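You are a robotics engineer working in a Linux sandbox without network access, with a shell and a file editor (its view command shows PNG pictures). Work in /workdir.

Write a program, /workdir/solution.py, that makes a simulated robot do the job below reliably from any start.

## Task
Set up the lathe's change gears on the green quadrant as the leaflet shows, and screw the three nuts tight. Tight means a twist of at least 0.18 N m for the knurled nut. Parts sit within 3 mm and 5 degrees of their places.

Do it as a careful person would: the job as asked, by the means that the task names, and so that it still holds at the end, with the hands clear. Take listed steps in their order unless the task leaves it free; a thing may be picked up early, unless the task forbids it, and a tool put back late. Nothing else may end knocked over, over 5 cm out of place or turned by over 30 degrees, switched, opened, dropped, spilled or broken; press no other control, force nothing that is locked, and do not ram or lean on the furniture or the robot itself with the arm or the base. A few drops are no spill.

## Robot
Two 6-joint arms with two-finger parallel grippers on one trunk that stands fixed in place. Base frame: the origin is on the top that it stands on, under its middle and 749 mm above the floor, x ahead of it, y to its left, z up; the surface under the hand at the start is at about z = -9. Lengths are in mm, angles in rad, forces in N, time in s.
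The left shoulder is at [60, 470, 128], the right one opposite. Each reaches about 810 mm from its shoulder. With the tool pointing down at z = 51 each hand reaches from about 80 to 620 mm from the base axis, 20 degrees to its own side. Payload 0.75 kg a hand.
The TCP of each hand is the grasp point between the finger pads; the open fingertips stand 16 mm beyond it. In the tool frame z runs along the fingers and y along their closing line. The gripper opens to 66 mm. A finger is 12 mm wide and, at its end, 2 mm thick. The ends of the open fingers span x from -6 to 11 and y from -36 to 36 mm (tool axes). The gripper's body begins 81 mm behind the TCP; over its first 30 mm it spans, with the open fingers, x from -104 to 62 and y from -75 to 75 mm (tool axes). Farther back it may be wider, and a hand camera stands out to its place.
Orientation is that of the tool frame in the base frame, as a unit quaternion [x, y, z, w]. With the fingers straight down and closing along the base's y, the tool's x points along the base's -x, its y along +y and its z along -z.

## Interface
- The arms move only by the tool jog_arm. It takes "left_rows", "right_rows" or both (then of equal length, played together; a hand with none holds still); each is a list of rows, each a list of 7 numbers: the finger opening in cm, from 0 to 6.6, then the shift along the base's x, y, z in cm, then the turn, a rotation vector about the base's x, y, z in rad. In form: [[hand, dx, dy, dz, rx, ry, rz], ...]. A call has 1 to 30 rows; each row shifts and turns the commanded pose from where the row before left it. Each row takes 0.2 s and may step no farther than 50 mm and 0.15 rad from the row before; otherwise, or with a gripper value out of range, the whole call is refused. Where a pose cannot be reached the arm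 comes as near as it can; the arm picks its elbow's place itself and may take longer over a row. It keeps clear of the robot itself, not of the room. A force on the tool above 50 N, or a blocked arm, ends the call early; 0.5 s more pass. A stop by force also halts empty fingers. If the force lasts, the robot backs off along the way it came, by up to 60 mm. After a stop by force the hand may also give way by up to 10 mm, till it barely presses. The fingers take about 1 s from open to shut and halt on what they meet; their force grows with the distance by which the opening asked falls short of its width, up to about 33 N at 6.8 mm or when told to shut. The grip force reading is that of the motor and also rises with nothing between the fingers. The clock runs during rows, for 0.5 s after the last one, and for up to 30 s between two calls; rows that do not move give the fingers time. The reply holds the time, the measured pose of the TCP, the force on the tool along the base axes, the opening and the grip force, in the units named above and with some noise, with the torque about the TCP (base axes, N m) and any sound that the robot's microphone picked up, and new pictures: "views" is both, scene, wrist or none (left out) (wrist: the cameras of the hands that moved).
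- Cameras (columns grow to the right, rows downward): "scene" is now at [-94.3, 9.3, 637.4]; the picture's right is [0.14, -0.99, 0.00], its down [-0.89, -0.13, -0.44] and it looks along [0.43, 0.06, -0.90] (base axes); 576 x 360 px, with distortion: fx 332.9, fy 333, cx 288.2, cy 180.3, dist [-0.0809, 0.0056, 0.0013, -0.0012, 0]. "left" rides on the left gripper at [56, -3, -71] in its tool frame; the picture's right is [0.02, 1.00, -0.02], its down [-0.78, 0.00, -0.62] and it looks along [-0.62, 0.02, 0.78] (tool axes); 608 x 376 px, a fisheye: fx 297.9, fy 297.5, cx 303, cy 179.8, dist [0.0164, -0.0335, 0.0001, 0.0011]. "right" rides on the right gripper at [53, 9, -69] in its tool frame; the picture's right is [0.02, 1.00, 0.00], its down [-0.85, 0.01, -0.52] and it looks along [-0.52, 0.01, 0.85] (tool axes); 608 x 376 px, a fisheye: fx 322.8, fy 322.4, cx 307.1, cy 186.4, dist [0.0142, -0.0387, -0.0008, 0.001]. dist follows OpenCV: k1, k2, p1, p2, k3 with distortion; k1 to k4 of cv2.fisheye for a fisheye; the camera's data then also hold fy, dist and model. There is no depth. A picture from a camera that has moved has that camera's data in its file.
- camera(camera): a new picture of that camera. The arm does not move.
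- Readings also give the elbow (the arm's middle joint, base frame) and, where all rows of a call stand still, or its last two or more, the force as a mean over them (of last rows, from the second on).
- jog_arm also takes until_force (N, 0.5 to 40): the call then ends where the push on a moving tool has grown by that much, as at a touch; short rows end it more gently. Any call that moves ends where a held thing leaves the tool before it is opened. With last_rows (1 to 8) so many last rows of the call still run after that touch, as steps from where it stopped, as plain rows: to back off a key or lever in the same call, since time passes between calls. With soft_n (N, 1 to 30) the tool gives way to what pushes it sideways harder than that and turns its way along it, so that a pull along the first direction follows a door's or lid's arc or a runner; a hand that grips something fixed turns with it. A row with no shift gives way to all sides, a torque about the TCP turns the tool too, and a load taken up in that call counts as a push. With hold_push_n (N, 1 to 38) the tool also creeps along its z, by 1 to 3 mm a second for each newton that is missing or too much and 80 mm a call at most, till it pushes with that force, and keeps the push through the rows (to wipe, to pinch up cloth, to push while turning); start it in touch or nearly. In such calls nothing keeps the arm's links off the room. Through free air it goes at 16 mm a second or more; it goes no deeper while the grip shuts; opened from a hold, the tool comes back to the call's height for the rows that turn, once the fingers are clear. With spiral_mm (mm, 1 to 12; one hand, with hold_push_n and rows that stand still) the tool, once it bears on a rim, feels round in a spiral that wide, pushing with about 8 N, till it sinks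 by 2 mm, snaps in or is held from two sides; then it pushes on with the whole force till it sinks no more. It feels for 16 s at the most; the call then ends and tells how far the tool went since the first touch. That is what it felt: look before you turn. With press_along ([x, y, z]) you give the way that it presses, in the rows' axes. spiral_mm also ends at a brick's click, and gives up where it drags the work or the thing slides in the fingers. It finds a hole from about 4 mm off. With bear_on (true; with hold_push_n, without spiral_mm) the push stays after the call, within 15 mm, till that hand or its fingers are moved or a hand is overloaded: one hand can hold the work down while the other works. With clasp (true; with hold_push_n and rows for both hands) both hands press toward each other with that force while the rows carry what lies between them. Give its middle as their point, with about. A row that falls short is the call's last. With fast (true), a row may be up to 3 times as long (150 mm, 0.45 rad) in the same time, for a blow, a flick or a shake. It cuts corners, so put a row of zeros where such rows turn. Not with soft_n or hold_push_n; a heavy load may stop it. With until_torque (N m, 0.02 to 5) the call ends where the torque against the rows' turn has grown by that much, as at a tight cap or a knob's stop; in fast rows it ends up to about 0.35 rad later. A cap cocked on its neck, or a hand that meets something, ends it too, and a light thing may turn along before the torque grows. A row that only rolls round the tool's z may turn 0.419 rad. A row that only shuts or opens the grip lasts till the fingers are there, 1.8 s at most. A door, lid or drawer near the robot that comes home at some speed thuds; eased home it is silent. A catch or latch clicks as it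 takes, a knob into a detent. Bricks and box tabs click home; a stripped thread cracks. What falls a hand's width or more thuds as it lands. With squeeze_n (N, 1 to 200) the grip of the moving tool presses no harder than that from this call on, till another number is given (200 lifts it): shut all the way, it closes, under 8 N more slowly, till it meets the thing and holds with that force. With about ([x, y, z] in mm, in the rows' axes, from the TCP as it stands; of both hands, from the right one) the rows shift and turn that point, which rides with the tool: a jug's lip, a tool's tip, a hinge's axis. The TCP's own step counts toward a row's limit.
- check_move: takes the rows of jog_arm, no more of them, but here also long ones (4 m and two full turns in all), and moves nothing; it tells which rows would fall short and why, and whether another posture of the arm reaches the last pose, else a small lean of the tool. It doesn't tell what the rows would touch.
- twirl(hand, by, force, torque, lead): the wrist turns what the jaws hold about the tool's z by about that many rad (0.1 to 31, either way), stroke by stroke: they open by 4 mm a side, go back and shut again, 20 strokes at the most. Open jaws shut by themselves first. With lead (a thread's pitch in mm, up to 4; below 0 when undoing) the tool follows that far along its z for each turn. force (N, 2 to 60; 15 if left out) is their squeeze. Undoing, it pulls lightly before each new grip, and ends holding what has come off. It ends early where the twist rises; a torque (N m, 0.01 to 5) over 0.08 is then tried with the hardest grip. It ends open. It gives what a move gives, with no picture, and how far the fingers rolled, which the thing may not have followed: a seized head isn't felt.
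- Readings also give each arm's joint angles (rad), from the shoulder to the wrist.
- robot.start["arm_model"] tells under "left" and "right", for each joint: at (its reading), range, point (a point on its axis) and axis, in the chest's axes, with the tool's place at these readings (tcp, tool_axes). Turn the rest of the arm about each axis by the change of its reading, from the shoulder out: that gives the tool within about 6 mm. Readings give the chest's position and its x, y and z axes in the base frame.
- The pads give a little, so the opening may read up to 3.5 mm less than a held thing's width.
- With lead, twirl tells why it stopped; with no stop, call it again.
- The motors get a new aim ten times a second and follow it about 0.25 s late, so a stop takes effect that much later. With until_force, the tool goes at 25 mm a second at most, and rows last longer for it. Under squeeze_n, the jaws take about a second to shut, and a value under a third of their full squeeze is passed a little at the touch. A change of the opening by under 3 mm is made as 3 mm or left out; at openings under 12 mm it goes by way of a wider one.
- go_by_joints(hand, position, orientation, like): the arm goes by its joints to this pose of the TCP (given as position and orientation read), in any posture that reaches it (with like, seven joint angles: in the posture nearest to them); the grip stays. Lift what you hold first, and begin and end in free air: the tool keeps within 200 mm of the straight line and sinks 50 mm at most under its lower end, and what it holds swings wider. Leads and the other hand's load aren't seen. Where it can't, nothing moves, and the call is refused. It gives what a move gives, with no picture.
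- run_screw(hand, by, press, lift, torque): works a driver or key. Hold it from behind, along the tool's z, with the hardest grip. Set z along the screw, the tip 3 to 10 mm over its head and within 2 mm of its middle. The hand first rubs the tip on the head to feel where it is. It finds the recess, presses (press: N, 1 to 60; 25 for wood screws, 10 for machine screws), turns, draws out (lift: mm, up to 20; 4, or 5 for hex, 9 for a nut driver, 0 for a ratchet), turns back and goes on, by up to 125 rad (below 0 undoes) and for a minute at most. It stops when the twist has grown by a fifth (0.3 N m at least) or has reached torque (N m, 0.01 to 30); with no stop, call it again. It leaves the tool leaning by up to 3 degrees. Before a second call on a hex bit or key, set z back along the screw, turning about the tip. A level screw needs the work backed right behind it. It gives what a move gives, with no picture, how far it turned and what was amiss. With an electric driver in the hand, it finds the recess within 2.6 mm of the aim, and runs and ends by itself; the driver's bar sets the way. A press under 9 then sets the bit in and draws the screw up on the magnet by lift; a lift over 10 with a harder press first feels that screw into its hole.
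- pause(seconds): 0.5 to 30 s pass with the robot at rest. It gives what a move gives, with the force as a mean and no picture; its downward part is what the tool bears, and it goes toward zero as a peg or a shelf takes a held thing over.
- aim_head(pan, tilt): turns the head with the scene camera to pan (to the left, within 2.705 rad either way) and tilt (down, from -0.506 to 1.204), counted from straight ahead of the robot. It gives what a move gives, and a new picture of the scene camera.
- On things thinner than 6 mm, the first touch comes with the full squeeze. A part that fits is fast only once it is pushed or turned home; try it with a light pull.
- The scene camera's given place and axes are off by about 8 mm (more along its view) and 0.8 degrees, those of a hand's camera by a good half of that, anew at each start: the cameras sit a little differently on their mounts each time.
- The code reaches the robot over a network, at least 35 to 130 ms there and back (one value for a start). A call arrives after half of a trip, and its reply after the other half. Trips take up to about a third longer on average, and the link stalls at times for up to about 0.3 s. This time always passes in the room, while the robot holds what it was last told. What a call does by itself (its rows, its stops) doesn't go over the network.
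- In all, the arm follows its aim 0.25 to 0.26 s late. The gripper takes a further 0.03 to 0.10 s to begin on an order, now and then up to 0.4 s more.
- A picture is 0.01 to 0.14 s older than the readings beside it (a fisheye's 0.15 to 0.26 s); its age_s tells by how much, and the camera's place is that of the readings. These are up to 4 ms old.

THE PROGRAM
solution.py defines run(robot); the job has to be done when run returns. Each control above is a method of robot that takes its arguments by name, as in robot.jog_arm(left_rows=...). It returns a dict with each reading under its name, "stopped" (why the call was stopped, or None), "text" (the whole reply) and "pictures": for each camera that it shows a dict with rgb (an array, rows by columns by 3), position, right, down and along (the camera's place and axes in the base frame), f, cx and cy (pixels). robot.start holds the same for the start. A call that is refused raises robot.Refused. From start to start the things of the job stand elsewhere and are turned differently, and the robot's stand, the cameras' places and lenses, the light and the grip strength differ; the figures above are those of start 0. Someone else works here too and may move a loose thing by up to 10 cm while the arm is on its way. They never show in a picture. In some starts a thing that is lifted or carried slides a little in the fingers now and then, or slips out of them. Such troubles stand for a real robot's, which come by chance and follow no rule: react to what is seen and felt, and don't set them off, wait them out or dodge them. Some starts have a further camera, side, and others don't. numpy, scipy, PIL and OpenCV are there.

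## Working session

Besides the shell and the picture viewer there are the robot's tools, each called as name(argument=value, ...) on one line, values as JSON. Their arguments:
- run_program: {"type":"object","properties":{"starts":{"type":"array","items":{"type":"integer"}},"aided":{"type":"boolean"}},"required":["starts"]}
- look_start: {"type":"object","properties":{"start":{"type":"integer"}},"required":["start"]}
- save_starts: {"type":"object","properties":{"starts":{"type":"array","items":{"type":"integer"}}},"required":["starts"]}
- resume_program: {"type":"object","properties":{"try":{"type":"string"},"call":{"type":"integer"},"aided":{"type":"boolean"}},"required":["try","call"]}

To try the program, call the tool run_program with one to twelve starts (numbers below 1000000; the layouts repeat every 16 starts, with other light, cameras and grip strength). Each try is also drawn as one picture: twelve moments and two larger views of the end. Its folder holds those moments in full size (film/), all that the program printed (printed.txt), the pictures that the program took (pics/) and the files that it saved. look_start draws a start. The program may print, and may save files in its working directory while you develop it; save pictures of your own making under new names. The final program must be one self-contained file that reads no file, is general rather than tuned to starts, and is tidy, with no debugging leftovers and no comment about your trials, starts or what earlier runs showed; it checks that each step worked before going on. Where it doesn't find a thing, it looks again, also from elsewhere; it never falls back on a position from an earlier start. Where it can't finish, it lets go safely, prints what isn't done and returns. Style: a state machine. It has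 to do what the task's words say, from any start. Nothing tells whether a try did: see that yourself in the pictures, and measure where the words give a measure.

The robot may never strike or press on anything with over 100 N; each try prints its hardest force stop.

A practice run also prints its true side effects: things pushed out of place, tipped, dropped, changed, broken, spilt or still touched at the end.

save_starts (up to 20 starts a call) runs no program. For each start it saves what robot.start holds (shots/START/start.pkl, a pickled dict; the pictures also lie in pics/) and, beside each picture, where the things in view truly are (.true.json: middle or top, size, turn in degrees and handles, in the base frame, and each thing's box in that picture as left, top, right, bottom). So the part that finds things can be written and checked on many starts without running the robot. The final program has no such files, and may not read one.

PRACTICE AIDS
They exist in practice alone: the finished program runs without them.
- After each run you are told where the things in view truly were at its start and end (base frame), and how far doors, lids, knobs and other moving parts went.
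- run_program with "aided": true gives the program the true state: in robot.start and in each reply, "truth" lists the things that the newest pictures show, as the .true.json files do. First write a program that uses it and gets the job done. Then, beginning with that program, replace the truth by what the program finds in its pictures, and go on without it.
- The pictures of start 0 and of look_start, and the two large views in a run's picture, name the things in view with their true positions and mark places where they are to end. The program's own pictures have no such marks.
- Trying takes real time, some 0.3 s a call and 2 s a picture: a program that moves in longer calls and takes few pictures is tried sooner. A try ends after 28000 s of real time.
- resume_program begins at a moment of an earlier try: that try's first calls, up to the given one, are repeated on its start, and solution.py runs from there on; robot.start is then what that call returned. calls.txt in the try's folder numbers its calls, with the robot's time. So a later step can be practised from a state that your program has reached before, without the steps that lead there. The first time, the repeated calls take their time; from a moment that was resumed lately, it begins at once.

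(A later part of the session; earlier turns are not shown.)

```bash
cd /workdir && ls && cat build.sh && wc -l src/*
```

```text
__pycache__
a.txt
an1.py
an2.py
an3.py
b.txt
build.sh
cal0.pkl
cal10.pkl
cal2.pkl
cal4.pkl
cal5.pkl
cal6.pkl
cal7.pkl
cal8.pkl
data.py
dev.py
gears.py
lab.py
mont.py
p_all.py
pics
plot.py
probe_survey.py
runs
sfm.py
sfm0.pkl
sfm1.pkl
sfm3.pkl
sfm9.pkl
shots
solution.py
src
start0
sub.py
t1.py
t_cal.py
t_p.py
t_q.py
view
#!/bin/sh
cd /workdir; cat src/*.py > gears.py
  111 src/a_geometry.py
  104 src/b_shot.py
   75 src/c_model.py
  116 src/d_arm.py
  137 src/e_calib.py
   85 src/f_outline.py
   64 src/g_quadrant.py
  127 src/h_parts.py
  819 total
```

```bash
cd /workdir && cat src/a_geometry.py src/b_shot.py src/c_model.py src/d_arm.py
```

```text
from functools import cached_property
from typing import NamedTuple

import cv2
import numpy as np
from scipy.ndimage import gaussian_filter1d
from scipy.spatial.transform import Rotation

# ---------------------------------------------------------------- geometry

UP = np.array([0.0, 0.0, 1.0])
DOWN = np.diag([-1.0, 1.0, -1.0])


def rot(vector):
    return cv2.Rodrigues(np.asarray(vector, float))[0]


def rotvec(matrix):
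    return Rotation.from_matrix(matrix).as_rotvec()


def frame(turn=np.eye(3), place=(0, 0, 0)):
    pose = np.eye(4)
    pose[:3, :3] = turn
    pose[:3, 3] = place
    return pose


def flat_frame(x, y, z, yaw):
    return frame(rot([0, 0, yaw]), [x, y, z])


def axes_frame(axes, place):
    u, _, v = np.linalg.svd(np.array(axes, float).T)
    return frame(u @ v, place)


def inverse(pose):
    return frame(pose[:3, :3].T, -pose[:3, :3].T @ pose[:3, 3])


def carry(pose, points):
    return np.asarray(points) @ pose[:3, :3].T + pose[:3, 3]


def shifted(pose, by):
    return frame(pose[:3, :3], pose[:3, 3] + by)


def at_height(pose, z):
    return shifted(pose, (z - pose[2, 3]) * UP)


def difference(goal, pose):
    """Shift and turn, in base axes, that take pose to goal."""
    return np.r_[goal[:3, 3] - pose[:3, 3], rotvec(goal[:3, :3] @ pose[:3, :3].T)]


def nudged(pose, by):
    return frame(rot(by[3:]) @ pose[:3, :3], pose[:3, 3] + by[:3])


def facing(yaw, pitch=0.0, roll=0.0):
    """Fingers down, with the hand's camera looking toward yaw."""
    return rot([0, 0, yaw]) @ rot([0, pitch, 0]) @ rot([roll, 0, 0]) @ DOWN


def bearing(vector):
    return float(np.arctan2(vector[1], vector[0]))


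def wrapped(angle, period=2 * np.pi):
    return (angle + period / 2) % period - period / 2


def length(vectors):
    return np.linalg.norm(vectors, axis=-1)


def unit(vectors):
    return vectors / np.maximum(length(vectors), 1e-9)[..., None]


def spokes(angles):
    angles = np.asarray(angles, float)
    return np.stack([np.cos(angles), np.sin(angles), np.zeros_like(angles)], -1)


def turn_of(count):
    return np.arange(count) * 2 * np.pi / count


def blurred(image, sigma):
    return cv2.GaussianBlur(image, (0, 0), sigma)


def disc(radius):
    return cv2.getStructuringElement(cv2.MORPH_ELLIPSE, (2 * radius + 1, 2 * radius + 1))


def peak_offset(three):
    """Where a parabola through three samples peaks, counted from the middle one."""
    before, middle, after = three
    return np.clip(0.5 * (before - after) / np.minimum(before - 2 * middle + after, -1e-9), -1, 1)


class Setback(Exception):
    """A step did not work out; the state machine decides how to go on."""


# ---------------------------------------------------------------- pictures

# Cross-sections of a finger in tool axes: z, least and greatest x, thickness.
FINGER = ((15, -1, 9, 2.5), (-16, -6, 15, 19), (-36, -9, 21, 42), (-70, -15, 24, 75))


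class Shot:
    """A picture with its lens and the pose of its camera."""

    def __init__(self, picture, arm=None):
        self.rgb = np.ascontiguousarray(picture["rgb"])
        self.focal = np.array([picture["f"], picture.get("fy", picture["f"])], float)
        self.centre = np.array([picture["cx"], picture["cy"]], float)
        self.dist = np.r_[picture.get("dist", []), np.zeros(5)][:5]
        self.fisheye = picture.get("model") == "fisheye"
        self.told = axes_frame([picture[k] for k in ("right", "down", "along")], picture["position"])
        self.pose = self.told
        self.arm = arm
        self.log = np.log(self.rgb.astype(np.float32) + 10)
        if arm:
            self.joints, self.width = arm.joints, arm.width
            self.pose = arm.camera_pose(self)

    @property
    def eye(self):
        return self.pose[:3, 3]

    def project(self, points, widest=1.0):
        x, y, z = np.moveaxis(carry(inverse(self.pose), points), -1, 0)
        k = self.dist
        if self.fisheye:
            r = np.maximum(np.hypot(x, y), 1e-9)
            angle = np.arctan2(r, z)
            gain = angle * np.polyval([*k[3::-1], 1], angle ** 2) / r
            a, b, outside = x * gain, y * gain, angle > widest
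        else:
            x, y = x / np.maximum(z, 1e-3), y / np.maximum(z, 1e-3)
            a, b = self.bent(x, y)
            outside = x * x + y * y > 2.6
        pixels = np.stack([a, b], -1) * self.focal + self.centre
        return np.where(outside[..., None], -1e4, pixels)

    def bent(self, x, y):
        k, r2 = self.dist, x * x + y * y
        gain = 1 + r2 * (k[0] + r2 * (k[1] + r2 * k[4]))
        return (x * gain + 2 * k[2] * x * y + k[3] * (r2 + 2 * x * x),
                y * gain + 2 * k[3] * x * y + k[2] * (r2 + 2 * y * y))

    def shows(self, pixels, margin=2):
        size = np.array(self.rgb.shape[1::-1])
        return ((pixels >= margin) & (pixels <= size - 1 - margin)).all(-1)

    @staticmethod
    def read(image, pixels):
        """The image's values at a grid of pixels."""
        pixels = np.asarray(pixels, np.float32)
        return cv2.remap(image, pixels, None, cv2.INTER_LINEAR, borderMode=cv2.BORDER_REPLICATE)

    def hues(self, sigma):
        """Red against green, green against blue and brightness, all as logarithms."""
        r, g, b = np.moveaxis(blurred(self.log, sigma), -1, 0)
        return np.dstack([r - g, g - b, (r + g + b) / 3])

    def tool(self):
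        """The hand's pose at this picture."""
        return self.pose @ inverse(self.arm.mount @ self.arm.seat())

    @cached_property
    def colours(self):
        """The picture, lightly smoothed, with the fingers' cover as a fourth channel."""
        return np.dstack([blurred(self.rgb.astype(np.float32), 0.6), self.fingers.astype(np.float32)])

    @cached_property
    def fingers(self):
        """Where the fingers cover the picture."""
        cover = np.zeros(self.rgb.shape[:2], np.uint8)
        for side in (-1, 1) if self.arm else ():
            slices = [[(x, side * (self.width / 2 + y), z) for x in (back, front) for y in (0.4, thickness)]
                      for z, back, front, thickness in FINGER]
            for ends in zip(slices, slices[1:]):
                corners = self.project(carry(self.tool(), np.linspace(*ends, 5)), widest=1.4)
                for piece in strokes(corners).reshape(-1, 8, 2):
                    cv2.fillConvexPoly(cover, cv2.convexHull(np.int32(np.round(piece[piece[:, 0] > -1e3]))), 1)
        return cv2.dilate(cover, disc(3)) > 0


class Chart:
    """A level grid in the base frame: columns run along x, rows along y."""

    def __init__(self, low, high, z, step):
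        self.low, self.z, self.step = np.array(low, float), z, step
        x, y = np.meshgrid(np.arange(low[0], high[0], step), np.arange(low[1], high[1], step))
        self.points = np.dstack([x, y, np.full(x.shape, z)]).astype(np.float32)

    def place(self, cells):
        xy = self.low + np.asarray(cells) * self.step
        return np.concatenate([xy, np.full(xy.shape[:-1] + (1,), self.z)], -1)

    def draw(self, shot, image):
        """The image seen from straight above, and where the picture covers the grid."""
        pixels = shot.project(self.points)
        return shot.read(image, pixels), shot.shows(pixels)


# ---------------------------------------------------------------- arm model

class ArmModel:
    """An arm's kinematics, and the errors by which the true hand differs from the read one."""

    MOVING = [0, 1, 3, 4, 5, 6]
    # How large the errors may be: joint zeros, bending under gravity, the camera's seat.
    SPREAD = np.r_[0.015, 0.01, 0.01, 0.05, 0.04, 0.08, 0.006, 0.008, 0.004, 0.004,
                   5, 5, 8, 0.006, 0.006, 0.006]
    LEAST_ELBOW = 0.3

    def __init__(self, start, hand):
        model, chest = start["arm_model"][hand], np.array(start["chest position"])
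        self.zero = np.array(model["at"])[self.MOVING]
        self.limits = np.array(model["range"])[self.MOVING]
        self.points = np.array(model["point"])[self.MOVING] + chest
        self.axes = unit(np.array(model["axis"])[self.MOVING])
        self.tool = axes_frame(model["tool_axes"], np.array(model["tcp"]) + chest)
        self.shoulder = self.points[1]
        self.side = float(np.sign(self.shoulder[1]))
        self.mount = inverse(self.tool) @ Shot(start["pictures"][hand]).told
        self.errors = np.zeros(len(self.SPREAD))

    def chain(self, joints):
        pose, points, axes = np.eye(4), [], []
        for point, axis, angle in zip(self.points, self.axes, joints - self.zero):
            points.append(carry(pose, point))
            axes.append(pose[:3, :3] @ axis)
            turn = rot(axis * angle)
            pose = pose @ frame(turn, point - turn @ point)
        return pose @ self.tool, np.array(points), np.array(axes)

    def read_pose(self, joints):
        return self.chain(joints)[0]

    def jacobian(self, joints):
        pose, points, axes = self.chain(joints)
        return np.vstack([np.cross(axes, pose[:3, 3] - points).T, axes.T])

    def true_pose(self, joints):
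        pose, points, axes = self.chain(joints)
        arms = np.array([points[4], points[4], pose[:3, 3], pose[:3, 3]]) - points[1:5]
        levers = (arms[:, 0] * axes[1:5, 1] - arms[:, 1] * axes[1:5, 0]) / 300
        return self.read_pose(joints + self.errors[:6] + np.r_[0, levers * self.errors[6:10], 0])

    def seat(self):
        return frame(rot(self.errors[13:]), self.errors[10:13])

    def camera_pose(self, shot):
        return self.true_pose(shot.joints) @ inverse(self.read_pose(shot.joints)) @ shot.told @ self.seat()

    def outward(self, place):
        return bearing(place[:2] - self.shoulder[:2])

    def stretch(self, place):
        return length(np.asarray(place)[..., :2] - self.shoulder[:2])

    def solve(self, goal, near=None):
        """Joint readings at which the hand truly has this pose, or None if it is out of reach."""
        if near is None:
            out = self.outward(goal[:3, 3])
            near = [-self.side * out, 0.2, 1.5, 0, 1.3, self.side * wrapped(bearing(goal[:3, 1]) - np.pi / 2 - out)]
        joints, weight = np.array(near, float), np.repeat([1.0, 200.0], 3)
        for _ in range(40):
            miss = difference(goal, self.true_pose(joints)) * weight
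            if np.abs(miss).max() < 0.02:
                inside = (joints > self.limits[:, 0] + 0.05) & (joints < self.limits[:, 1] - 0.05)
                return joints if inside.all() and joints[2] > self.LEAST_ELBOW else None
            slope = self.jacobian(joints + self.errors[:6]) * weight[:, None]
            step = np.linalg.solve(slope.T @ slope + 10 * np.eye(6), slope.T @ miss)
            joints += step * min(1, 0.3 / np.abs(step).max())
            joints[2] = max(joints[2], self.LEAST_ELBOW - 0.05)
        return None


# ---------------------------------------------------------------- moving an arm

class Arm(ArmModel):
    """Moves one arm. Its aim, the commanded joint angles, runs ahead of the soft joints."""

    OPEN = 66.0
    # How far the aim has to lead each joint before friction lets it move.
    SLACK = np.array([0.004, 0.009, 0.004, 0.001, 0.001, 0.003])
    STIFFNESS = np.array([68, 175, 220, 45, 70, 10]) * 1000.0
    # Feedback on the hand's shifts and turns, counted along the arm, across it and upward.
    GAIN = np.array([0.55, 0.55, 0.55, 0.35, 0.35, 0.6])
    NEGLIGIBLE = np.array([0.15, 0.5, 0.4, 0.006, 0.003, 0.005])

    def __init__(self, robot, hand):
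        super().__init__(robot.start, hand)
        self.robot, self.hand, self.opening = robot, hand, self.OPEN
        self.note(robot.start)
        self.aim = self.joints
        self.way = np.zeros(6)

    def note(self, reply):
        """Takes in a reply; the finely read position sharpens the rounded joint angles."""
        joints = np.array(reply[f"{self.hand}_joint angles"])[self.MOVING]
        slope, miss = self.jacobian(joints)[:3], reply[f"{self.hand}_position"] - self.read_pose(joints)[:3, 3]
        self.joints = joints + slope.T @ np.linalg.solve(slope @ slope.T + 3000 * np.eye(3), miss)
        self.width = reply[f"{self.hand}_gripper_width"]
        self.force = np.array(reply.get(f"{self.hand}_mean force", reply[f"{self.hand}_force"]))
        self.reply = reply
        return reply

    @property
    def pose(self):
        return self.true_pose(self.joints)

    def rows(self, poses):
        steps = [difference(b, a) / (10, 10, 10, 1, 1, 1) for a, b in zip([self.read_pose(self.aim), *poses], poses)]
        return {f"{self.hand}_rows": [[self.opening / 10, *map(float, step)] for step in steps]}

    def between(self, first, last, pace):
        """Poses on the straight line between two aims, easing in and out."""
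        ends = [self.read_pose(aim)[:3, 3] for aim in (first, last)]
        count = int(max(length(ends[1] - ends[0]), 250 * np.abs(last - first)[[0, 3, 4, 5]].sum()) / pace) + 1
        shares = (1 - np.cos(np.linspace(0, np.pi, count + 1)[1:])) / 2
        return [frame(self.read_pose(first + t * (last - first))[:3, :3], ends[0] + t * (ends[1] - ends[0]))
                for t in shares]

    def play(self, *aims, rest=0, pace=20, **options):
        """Leads the aim through these joint angles, then stands still for some rows."""
        poses = [pose for a, b in zip([self.aim, *aims], aims) for pose in self.between(a, b, pace)]
        aim = aims[-1] if aims else self.aim
        (name, rows), = self.rows(poses + [self.read_pose(aim)] * rest).items()
        self.aim = aim
        while rows:
            batch, rows = rows[:30], rows[30:]
            reply = self.note(self.robot.jog_arm(**{name: batch}, **({} if rows else options)))
            if reply["stopped"] or any("out of reach" in key for key in reply):
                self.aim = self.joints
                raise Setback(f"the {self.hand} arm was stopped: {reply['stopped'] or 'out of reach'}")
        return reply

    def anchor(self):
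        """Makes the aim known again by giving it outright. The hand has to be in free air."""
        pose = self.read_pose(self.joints)
        self.aim = self.joints
        self.note(self.robot.go_by_joints(hand=self.hand, position=pose[:3, 3].tolist(),
                                          orientation=Rotation.from_matrix(pose[:3, :3]).as_quat().tolist()))

    def go(self, *goals, **options):
        """Moves through these poses without feedback."""
        aims = [self.solve(goal) for goal in goals]
        if any(aim is None for aim in aims):
            raise Setback(f"the {self.hand} arm cannot reach there")
        self.way = np.sign(aims[-1] - [self.joints, *aims][-2])
        return self.play(*aims, **options)

    def correct(self, move=np.zeros(6), relief=np.zeros(3)):
        """Changes the aim so as to move the hand and to take this much off the force on it."""
        slope = self.jacobian(self.joints + self.errors[:6])
        step = np.linalg.solve(slope, move) + slope[:3].T @ relief / self.STIFFNESS
        way = np.where(np.abs(step) > 0.0008, np.sign(step), self.way)
        aim, self.way = self.aim + step + (way - self.way) * self.SLACK * (not self.touching), way
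        self.play(aim, pace=10)

    @property
    def touching(self):
        return self.force[2] > 4.5

    def steer(self, goal, push=None, sink=1.5):
        """One step of feedback toward a pose. With push, the hand sinks instead of keeping the
        pose's height, and once it touches it presses straight down with that force."""
        axes = np.kron(np.eye(2), rot(self.outward(goal[:3, 3]) * UP))
        miss, relief = difference(goal, self.pose) @ axes, np.zeros(3)
        move = axes @ (miss * (np.abs(miss) > self.NEGLIGIBLE) * self.GAIN)
        if push is not None:
            relief[:2] = 0.4 * unit(self.force[:2]) * np.clip(length(self.force[:2]) - 4, 0, 6) * self.touching
            move[2] = -np.clip(0.3 * (push - self.force[2]), 0, 0.7) if self.touching else -sink
            relief[2] = np.clip(0.5 * (self.force[2] - push), -3, 10) * self.touching
        self.correct(move, relief)

    def settle(self, goal, within=(0.6, 1.2, 0.012), steps=14):
        """Steers till the hand is near a pose: sideways, in height and in its turn."""
        for _ in range(steps):
            miss = difference(goal, self.pose)
            if np.less([length(miss[:2]), abs(miss[2]), length(miss[3:])], within).all():
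                return True
            self.steer(goal)
        return False

    def spread(self, opening, **options):
        self.opening = float(np.clip(opening, 0, self.OPEN))
        return self.play(rest=3, **options)

    def look(self):
        return Shot(self.play(rest=1, views="wrist")["pictures"][self.hand], self)
```

```bash
cd /workdir && cat src/e_calib.py src/f_outline.py src/g_quadrant.py src/h_parts.py
```

```text
# ---------------------------------------------------------------- calibration on the bench's grain

def bare_wood(shot):
    """Where a picture shows the bench top itself."""
    hues = shot.hues(1.0)
    if shot.arm:
        dark = (hues[..., 2] < np.percentile(hues[:140, :, 2], 70) - 0.9).astype(np.uint8)
        free = cv2.dilate(cv2.erode(dark, disc(2)), disc(7)) == 0
        sample = hues[:140][free[:140]]
    else:
        free = np.ones(hues.shape[:2], bool)
        sample = Chart((60, -330), (420, 330), 0, 5).draw(shot, hues)[0].reshape(-1, 3)
    wood = (np.abs(hues - np.median(sample, axis=0)) < (0.09, 0.17, 0.6)).all(-1) & free
    wood = cv2.morphologyEx(wood.astype(np.uint8), cv2.MORPH_CLOSE, disc(1))
    return cv2.erode(wood, disc(3 if shot.arm else 1)), free.astype(np.uint8)


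def grain(shot, usable, chart):
    """The bench's markings seen from above, and where they are known."""
    grey = blurred(shot.log.mean(-1), 0.7 * chart.step if shot.arm else 0.4)
    drawn, known = chart.draw(shot, np.dstack([grey, usable.astype(np.float32)]))
    steep = length(chart.points[..., :2] - shot.eye[:2]) < 1.4 * (shot.eye[2] - chart.z)
    known = (known & steep & (drawn[..., 1] > 0.9)).astype(np.float32)
    fine, broad = (blurred(drawn[..., 0] * known, s) / (blurred(known, s) + 1e-4) for s in (0.9, 4.0))
    return np.clip(fine - broad, -0.15, 0.15) * known, known


def find_marks(reference, marks, view, half, reach):
    """Where the marks of a reference chart lie in another one: their numbers and cells."""
    image, known = view
    whole = cv2.blur(known, (2 * half + 1,) * 2) > 0.9
    numbers, cells, wide = [], [], half + reach
    image = np.pad(image, wide)
    for number, (x, y) in enumerate(marks):
        if not whole[y, x]:
            continue
        patch = reference[y - half:y + half + 1, x - half:x + half + 1]
        score = cv2.matchTemplate(image[y:y + 2 * wide + 1, x:x + 2 * wide + 1], patch, cv2.TM_CCOEFF_NORMED)
        _, best, _, (i, j) = cv2.minMaxLoc(score)
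        if best > (0.5 if reach > half else 0.7) and 0 < min(i, j) and max(i, j) < 2 * reach:
            numbers.append(number)
            cells.append((x + i - reach + peak_offset(score[j, i - 1:i + 2]),
                          y + j - reach + peak_offset(score[j - 1:j + 2, i])))
    return np.array(numbers, int), np.reshape(cells, (-1, 2))


class Calibration:
    """Finds the arms' errors, the scene camera's pose and the bench's height: those with which
    all pictures put the bench's markings in the same places."""

    SCENE_SPREAD = np.r_[8, 8, 10, 0.014, 0.014, 0.014]
    SHOT_SPREAD = np.r_[0.25, 0.25, 0.25, 0.001, 0.001, 0.001]
    PASSES = ((2.5, 20), (2.0, 6), (1.0, 6), (1.0, 3))

    def __init__(self, arms, scene, shots, bench):
        self.arms, self.shots, self.bench = arms, [scene] + shots, bench
        self.first_bench = bench
        self.spread = np.concatenate([[10], *(arm.SPREAD for arm in arms), self.SCENE_SPREAD,
                                      np.tile(self.SHOT_SPREAD, len(shots))])
        self.values = np.zeros(len(self.spread))
        self.shared = len(self.spread) - 6 * len(self.shots)

    def apply(self, values):
        values = values * self.spread
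        self.bench = self.first_bench + values[0]
        for arm, errors in zip(self.arms, np.split(values[1:self.shared], len(self.arms))):
            arm.errors = errors
        for shot, own in zip(self.shots, values[self.shared:].reshape(-1, 6)):
            shot.pose = nudged(shot.arm.camera_pose(shot) if shot.arm else shot.told, own)
        return np.array([shifted(shot.pose, -self.bench * UP) for shot in self.shots])

    def influence(self):
        """How each unknown moves each camera against the bench."""
        base, columns = self.apply(self.values), []
        for k in range(self.shared):
            moved = self.apply(self.values + 0.01 * np.eye(len(self.values))[k])
            columns.append(np.concatenate([difference(a, b) for a, b in zip(moved, base)]) / 0.01)
        return np.hstack([np.array(columns).T, np.diag(self.spread[self.shared:])])

    def sightings(self, masks, step, reach):
        chart, half = Chart((-20, -480), (540, 480), self.bench, step), 10
        rough = step > 1
        views = [grain(shot, mask[rough], chart) for shot, mask in zip(self.shots, masks)]
        sources = views[:1] if rough else views[1:]
        count = sum(known for _, known in sources)
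        reference = sum(image for image, _ in sources) / np.maximum(count, 1)
        covered = (count > (0 if rough else 1)).astype(np.uint8)
        covered = cv2.erode(covered, np.ones((2 * half + 1,) * 2), borderValue=0)
        corners = cv2.goodFeaturesToTrack(reference, 500, 0.001, 7 if rough else 10, mask=covered, blockSize=7)
        if corners is None:
            raise Setback("the bench shows no markings")
        marks = corners[:, 0].astype(int)
        shots, numbers, rays = [], [], []
        for k, (shot, view) in enumerate(zip(self.shots, views)):
            found, cells = find_marks(reference, marks, view, half, reach)
            shots.append(np.full(len(found), k))
            numbers.append(found)
            rays.append((chart.place(cells) - shot.eye) @ shot.pose[:3, :3])
        return np.concatenate(shots), np.concatenate(numbers), np.vstack(rays)

    def adjust(self, shots, marks, rays, tolerances):
        """Robust least squares; each mark lies at the weighted mean of its sightings."""
        count, rows = len(self.shots), np.arange(len(shots))
        trust = np.where(shots == 0, 5.0 if tolerances[-1] > 1 else 0.2, 1.0)
        weight = trust
        for tolerance in tolerances:
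            influence, poses = self.influence(), self.apply(self.values)[shots]
            way = np.einsum("nij,nj->ni", poses[:, :3, :3], rays)
            way *= -poses[:, 2, 3:] / way[:, 2:]
            slide = np.eye(3)[:2] - (way[:, :2] / way[:, 2:])[:, :, None] * UP
            swing = slide @ np.cross(np.eye(3), way[:, None, :]).transpose(0, 2, 1)
            slope = np.zeros((len(rows), count, 2, 6))
            slope[rows, shots] = np.concatenate([slide, swing], -1)
            table = np.concatenate([slope.transpose(0, 2, 1, 3).reshape(len(rows), 2, -1),
                                    (poses[:, :2, 3] + way[:, :2])[:, :, None]], -1)
            sums = np.zeros((marks.max() + 1,) + table.shape[1:])
            np.add.at(sums, marks, table * weight[:, None, None])
            table -= sums[marks] / np.bincount(marks, weight)[marks, None, None]
            miss = length(table[:, :, -1])
            weight = trust / (1 + (miss / tolerance) ** 2 * np.minimum(trust, 1)) ** 2
            table = (table * np.sqrt(weight)[:, None, None] / tolerance).reshape(2 * len(rows), -1)
            normal = influence.T @ (table[:, :-1].T @ table)
            self.values -= np.linalg.solve(normal[:, :-1] @ influence + np.eye(len(self.values)),
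                                           normal[:, -1] + self.values)
        self.apply(self.values)
        shared = np.bincount(marks)[marks] > 2
        return np.bincount(shots[shared & (miss < 0.6)], minlength=count)

    def solve(self):
        """Fits everything; returns how many markings agree in each hand picture."""
        masks = [bare_wood(shot) for shot in self.shots]
        for step, reach in self.PASSES:
            tolerances = np.geomspace(0.6 * step * reach, 1.2 * step if step > 1 else 0.5, 4 + reach // 2)
            agreed = self.adjust(*self.sightings(masks, step, reach), tolerances)
        return agreed[1:]


# ---------------------------------------------------------------- fitting outlines to pictures

def strokes(points):
    """The short straight pieces of a line through these points."""
    return np.stack([points[:-1], points[1:]], 1)


def arc(centre, radius, middle=0.0, span=2 * np.pi, pace=1.5):
    count = max(int(radius * span / pace), 3)
    return strokes(np.asarray(centre) + radius * spokes(middle + np.linspace(-span, span, count + 1) / 2))


def line(start, end, pace=2.0):
    return strokes(np.linspace(start, end, max(int(length(np.subtract(end, start)) / pace), 1) + 1))


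def outline(dark=(), bright=(), edges=()):
    """Joins strokes that run anticlockwise round dark patches, round bright ones and round any.
    Also tells which of the resulting strokes have to be darker on their left."""
    sided = [*dark, *(pieces[:, ::-1] for pieces in bright)]
    pieces = np.concatenate([*sided, *edges])
    return pieces, np.arange(len(pieces)) < sum(map(len, sided))


def across(shot, pieces):
    """Middles, directions and outward normals of strokes in a picture."""
    pixels = shot.project(pieces)
    along = pixels[..., 1, :] - pixels[..., 0, :]
    return pixels.mean(-2), along, unit(along[..., ::-1] * [-1, 1])


def contrast(inner, outer, sided):
    """How clear an edge between two colours is."""
    step = (outer - inner)[..., :3]
    strength = np.where(sided, np.maximum(step.sum(-1), 0) / 1.7, length(step))
    return strength * (inner[..., 3] + outer[..., 3] < 0.5)


def search_outline(shot, pieces, sided, shifts):
    """The share of an outline that lies on edges of the picture, for each of these shifts."""
    middles, _, normals = across(shot, pieces + shifts[:, None, None])
    inner, outer = (shot.read(shot.colours, middles + side * normals) for side in (-1.5, 1.5))
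    level = (inner + outer)[..., :3].mean(-1) + 40
    return (np.tanh(contrast(inner, outer, sided) / (0.25 * level)) * shot.shows(middles)).mean(-1)


def nearest_edges(shot, pieces, sided, reach):
    """For each stroke the picture's edge near it: its pixel, its normal and how clear it is."""
    middles, along, normals = across(shot, pieces)
    offsets = np.arange(-reach - 1.5, reach + 1.6, 0.5)
    pixels = middles[:, None] + offsets[:, None] * normals[:, None]
    profiles = sum(shot.read(shot.colours, pixels + t * along[:, None]) for t in (-0.33, 0, 0.33)) / 3
    strength = contrast(profiles[:, :-4], profiles[:, 4:], sided[:, None])
    middle = strength[:, 1:-1]
    peaks = middle * ((middle >= strength[:, :-2]) & (middle > strength[:, 2:]))
    peaks *= (strength[:, :-2] > 0) & (strength[:, 2:] > 0)
    best, rows = (np.sqrt(peaks) / (1 + (offsets[3:-3] / reach) ** 2)).argmax(1), np.arange(len(pieces))
    offset = offsets[3 + best] + 0.5 * peak_offset([strength[rows, best + k] for k in range(3)])
    clear = np.clip((peaks[rows, best] - 6) / 20, 0, 1) * shot.shows(middles, 4)
    return middles + offset[:, None] * normals, normals, clear


def fit_outline(shots, shape, guess, spread, reaches=(4, 2, 1.5)):
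    """The values near guess with which shape(values, eye) lies best on the pictures' edges,
    and the share of the outline that then does."""
    guess, spread = np.array(guess, float), np.array(spread, float)
    steps, identity = np.zeros(len(guess)), np.eye(len(guess))
    for reach in reaches:
        misses, slopes, weights = [], [], []
        for shot in shots:
            pieces, sided = shape(guess + steps * spread, shot.eye)
            found, normals, clear = nearest_edges(shot, pieces, sided, reach)
            moved = [shape(guess + (steps + 1e-3 * row) * spread, shot.eye)[0] for row in identity]
            apart = ((shot.project(np.array([pieces, *moved])).mean(2) - found) * normals).sum(-1)
            misses.append(apart[0])
            slopes.append((apart[1:] - apart[0]).T / 1e-3)
            weights.append(clear)
        miss, slope, clear = (np.concatenate(table) for table in (misses, slopes, weights))
        for tolerance in np.geomspace(reach, 0.4 * reach, 4):
            weighted = slope.T * (clear / (1 + (miss / tolerance) ** 2) ** 2 / tolerance ** 2)
            step = -np.linalg.solve(weighted @ slope + identity, weighted @ miss + steps)
            steps, miss = steps + step, miss + slope @ step
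    return guess + steps * spread, float(np.mean(np.sqrt(clear) * (np.abs(miss) < 0.7)))


# ---------------------------------------------------------------- the quadrant

class Quadrant:
    """The green plate. Its frame lies at the foot of the middle stud, x pointing away from the red dot.
    All its lengths, and those of the parts, are nominal ones that are multiplied by its scale."""

    PLATE, STUD, SPACING = 30.0, 41.5, 42.0

    def __init__(self, shots, near, bench):
        middle, yaw = self.rough(shots, near, bench)
        fits = [fit_outline(shots, self.shape, [*middle[:2], bench + self.PLATE * scale, yaw, scale],
                            [4, 4, 2, 0.05, 0.04], (6, 4, 3, 2, 1.5, 1.5)) for scale in (0.93, 1.0, 1.07)]
        values, share = max(fits, key=lambda fit: fit[1])
        if share < 0.5:
            raise Setback("the quadrant was not found")
        self.pose, self.yaw, self.scale = flat_frame(*values[:4]), values[3], values[4]

    @classmethod
    def spot(cls, scene, bench):
        """The middle of the greenest patch that the scene camera sees."""
        chart = Chart((100, -320), (430, 320), bench + cls.PLATE, 2)
        hues = chart.draw(scene, scene.hues(0.5))[0]
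        hues -= np.median(hues, axis=(0, 1))
        green = (hues[..., 0] < -0.25) & (hues[..., 1] > -0.3) & (hues[..., 2] < -0.2)
        return chart.points.reshape(-1, 3)[blurred(green.astype(np.float32), 16).argmax()].astype(float)

    def rough(self, shots, near, bench):
        chart = Chart(near[:2] - 125, near[:2] + 125, bench + self.PLATE, 1.0)
        layers = []
        for shot in shots:
            drawn, known = chart.draw(shot, np.dstack([shot.hues(0.7), shot.colours[..., 3]]))
            layers.append(np.ma.masked_array(drawn[..., :2], np.dstack([~known | (drawn[..., 3] > 0)] * 2)))
        hues = np.ma.median(np.ma.stack(layers), axis=0).filled(0)
        green = (np.abs(hues - np.median(hues[110:140, 110:140], axis=(0, 1))) < (0.12, 0.1)).all(-1)
        green = cv2.morphologyEx(green.astype(np.uint8), cv2.MORPH_OPEN, disc(2))
        contours = cv2.findContours(green, cv2.RETR_EXTERNAL, cv2.CHAIN_APPROX_NONE)[0]
        if not contours:
            raise Setback("the quadrant was not found")
        plate = cv2.fillConvexPoly(0 * green, cv2.convexHull(max(contours, key=cv2.contourArea)), 1) > 0
        middle = chart.points[plate].mean(0, dtype=float)
        away = unit(middle - chart.points[plate][blurred(hues[..., 0], 3)[plate].argmax()])
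        return middle + 6 * away, bearing(away)

    def shape(self, values, eye):
        pose, scale = flat_frame(*values[:4]), values[4]
        eye = carry(inverse(pose), eye) / scale
        narrow, wide = arc([56.6, 0, 0], 20.7, 0, 2.908, 3), arc([-48.3, 0, 0], 32.9, np.pi, 3.375, 3)
        edges = [narrow, wide, line(narrow[-1, 1], wide[0, 0], 4), line(wide[-1, 1], narrow[0, 0], 4),
                 arc([-71, 0, 0], 5.55)]
        for stud in (-1, 0, 1):
            foot = np.array([stud * self.SPACING, 0, 0])
            toward = bearing(eye - foot)
            edges += [arc(foot + self.STUD * UP, 3.8, pace=1), arc(foot, 4.9, toward, 3)]
            for side in (-1.5, 1.5):
                flank = foot + 4.9 * spokes(toward + side)
                edges.append(line(flank, flank + (self.STUD - 3) * UP, 3))
        pieces, sided = outline(edges=edges)
        return carry(pose, pieces * scale), sided

    def point(self, stud, height=0.0):
        """A point on a stud's axis."""
        return carry(self.pose, self.scale * np.array([stud * self.SPACING, 0, height]))


# ---------------------------------------------------------------- the parts

class Kind(NamedTuple):
    name: str
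    radius: float
    height: float
    bore: float
    grip: float
    teeth: int = 0


def gear(material, teeth):
    return Kind(f"{material} gear", 0.75 * teeth + 1.4, 10, 8.9, 1.5 * teeth + 2.6, teeth)


BUSH = Kind("bush", 11.8, 24, 5.25, 16)
COLLAR = Kind("collar", 11.9, 10, 8.9, 24)
NUT = Kind("nut", 12.3, 14, 5.4, 25)
BAR = Kind("tie bar", 56, 8, 6.25, 22)
STEEL, BRASS, FIBRE, IRON = gear("steel", 20), gear("brass", 24), gear("fibre", 32), gear("iron", 36)


class Part:
    """A loose part. Its frame lies in the middle of its underside, x along the bar or through a tooth."""

    RESTING = (2, 2, 0.4, 0.002, 0.002, 0.03)

    def __init__(self, kind, scale, pose):
        self.kind, self.scale, self.pose = kind, scale, pose
        self.height = kind.height * scale

    @property
    def place(self):
        return self.pose[:3, 3]

    @property
    def yaw(self):
        return bearing(self.pose[:3, 0])

    def outline(self, eye, toothed=True):
        """The edges that show from a place, in the part's own frame."""
        kind, top = self.kind, self.kind.height * UP
        toward = bearing(carry(inverse(self.pose), eye))
        dark, bright, edges = [arc(top, kind.bore, pace=0.8)], [], []
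        if kind is BAR:
            ends = [arc(top + 45 * spokes(way), 11, way, np.pi, 2) for way in (0, np.pi)]
            edges = ends + [line(a[-1, 1], b[0, 0]) for a, b in (ends, ends[::-1])]
            dark += [dark[0] + Quadrant.SPACING * spokes(way) for way in (0, np.pi)]
        elif kind is BUSH:
            flanks = 8 * spokes([toward - 1.45, toward + 1.45])
            edges = [line(flank + 4 * UP, flank + 22 * UP) for flank in flanks]
            bright = [arc(top, 7.2), arc(2.8 * UP, kind.radius - 0.3, toward, 3.4)]
            dark.append(arc(0.3 * UP, kind.radius, toward, 2.4))
        elif not kind.teeth:
            edges, bright = [arc(top, kind.radius, toward + np.pi, 3.6)], [arc(top, kind.radius - 0.1, toward, 2.6)]
            dark.append(arc((4.5 if kind is NUT else 0.3) * UP, kind.radius, toward, 2.4))
        elif toothed:
            tooth = top + [[kind.radius - depth, side, 0] for depth, side in
                           ((2.9, -1.25), (1.5, -1.0), (0.1, -0.4), (0.1, 0.4), (1.5, 1.0), (2.9, 1.25))]
            for angle in turn_of(kind.teeth):
                near = np.cos(angle - toward) > 0.2
                (bright if near else edges).append(strokes(tooth @ rot(angle * UP).T)[[0, 1, 3, 4]])
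        pieces, sided = outline(dark, bright, edges)
        return pieces * self.scale, sided

    def face(self, shot, radius):
        """The colours on a ring on the top face, and where they can be seen."""
        ring = radius * spokes(turn_of(240)) + self.kind.height * UP
        pixels = shot.project(carry(self.pose, self.scale * ring))
        colours = shot.read(shot.colours, pixels[None])[0]
        return colours[:, :3], (colours[:, 3] < 0.5) & shot.shows(pixels)

    def find_teeth(self, shot):
        """Turns the frame onto a tooth; returns how plainly the rim has this gear's count of them."""
        rim, seen = self.face(shot, self.kind.radius - 1.7)
        seen &= np.cos(turn_of(240) - bearing(carry(inverse(self.pose), shot.eye))) > 0.1
        if seen.sum() < 40:
            return 0.0
        ripple = rim.mean(1) - gaussian_filter1d(rim.mean(1), 4, mode="wrap")
        ripple /= np.sqrt(gaussian_filter1d(ripple ** 2, 8, mode="wrap") + 2)
        wave = (ripple * np.exp(1j * self.kind.teeth * turn_of(240)))[seen].mean()
        self.pose = self.pose @ frame(rot(np.angle(wave) / self.kind.teeth * UP))
        return np.sqrt(2) * abs(wave)

    def fit(self, shot, spread=RESTING, pivot=None, reaches=(2.5, 2, 1.5)):
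        """Shifts and turns the part about a pivot frame onto its edges; returns the share that fits."""
        pivot = self.pose if pivot is None else pivot
        seat = inverse(pivot) @ self.pose
        pieces, sided = self.outline(shot.eye)
        pixels = shot.project(carry(self.pose, pieces.mean(1)))
        seen = shot.shows(pixels, 4) & (shot.read(shot.colours, pixels[None])[0, :, 3] < 0.5)
        if seen.mean() < 0.4:
            return 0.0

        def posed(values):
            return pivot @ frame(rot(values[3:]), values[:3]) @ seat

        values, share = fit_outline([shot], lambda values, _: (carry(posed(values), pieces[seen]), sided[seen]),
                                    np.zeros(6), spread, reaches)
        self.pose = posed(values)
        return share

    def guesses(self, shot, reach, turns, count=3):
        """The poses in the part's own plane at which its outline best meets the picture's edges."""
        grid = Chart((-reach, -reach), (reach + 0.1, reach + 0.1), 0, 1.0).points
        pieces, sided = (table[::2] for table in self.outline(shot.eye, toothed=False))
        ranked = []
        for turn in turns:
            pose = self.pose @ frame(rot(turn * UP))
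            shifts = grid.reshape(-1, 3) @ pose[:3, :3].T
            score = search_outline(shot, carry(pose, pieces), sided, shifts).astype(np.float32)
            peaks = score == cv2.dilate(score.reshape(grid.shape[:2]), disc(3)).ravel()
            ranked += [(score[k], shifted(pose, shifts[k])) for k in np.flatnonzero(peaks)]
        return [pose for _, pose in sorted(ranked, key=lambda entry: -entry[0])[:count]]

    def locate(self, shot, reach, turns=(0,)):
        """Looks for the part around its pose; returns how sure the find is, from 0 to 1."""
        finds = []
        for self.pose in self.guesses(shot, reach, turns):
            plain = self.find_teeth(shot) if self.kind.teeth else 1
            share = self.fit(shot)
            plain = self.find_teeth(shot) if self.kind.teeth else plain
            finds.append((min(share, plain), self.pose))
        sure, self.pose = max(finds, key=lambda find: find[0])
        return sure
```

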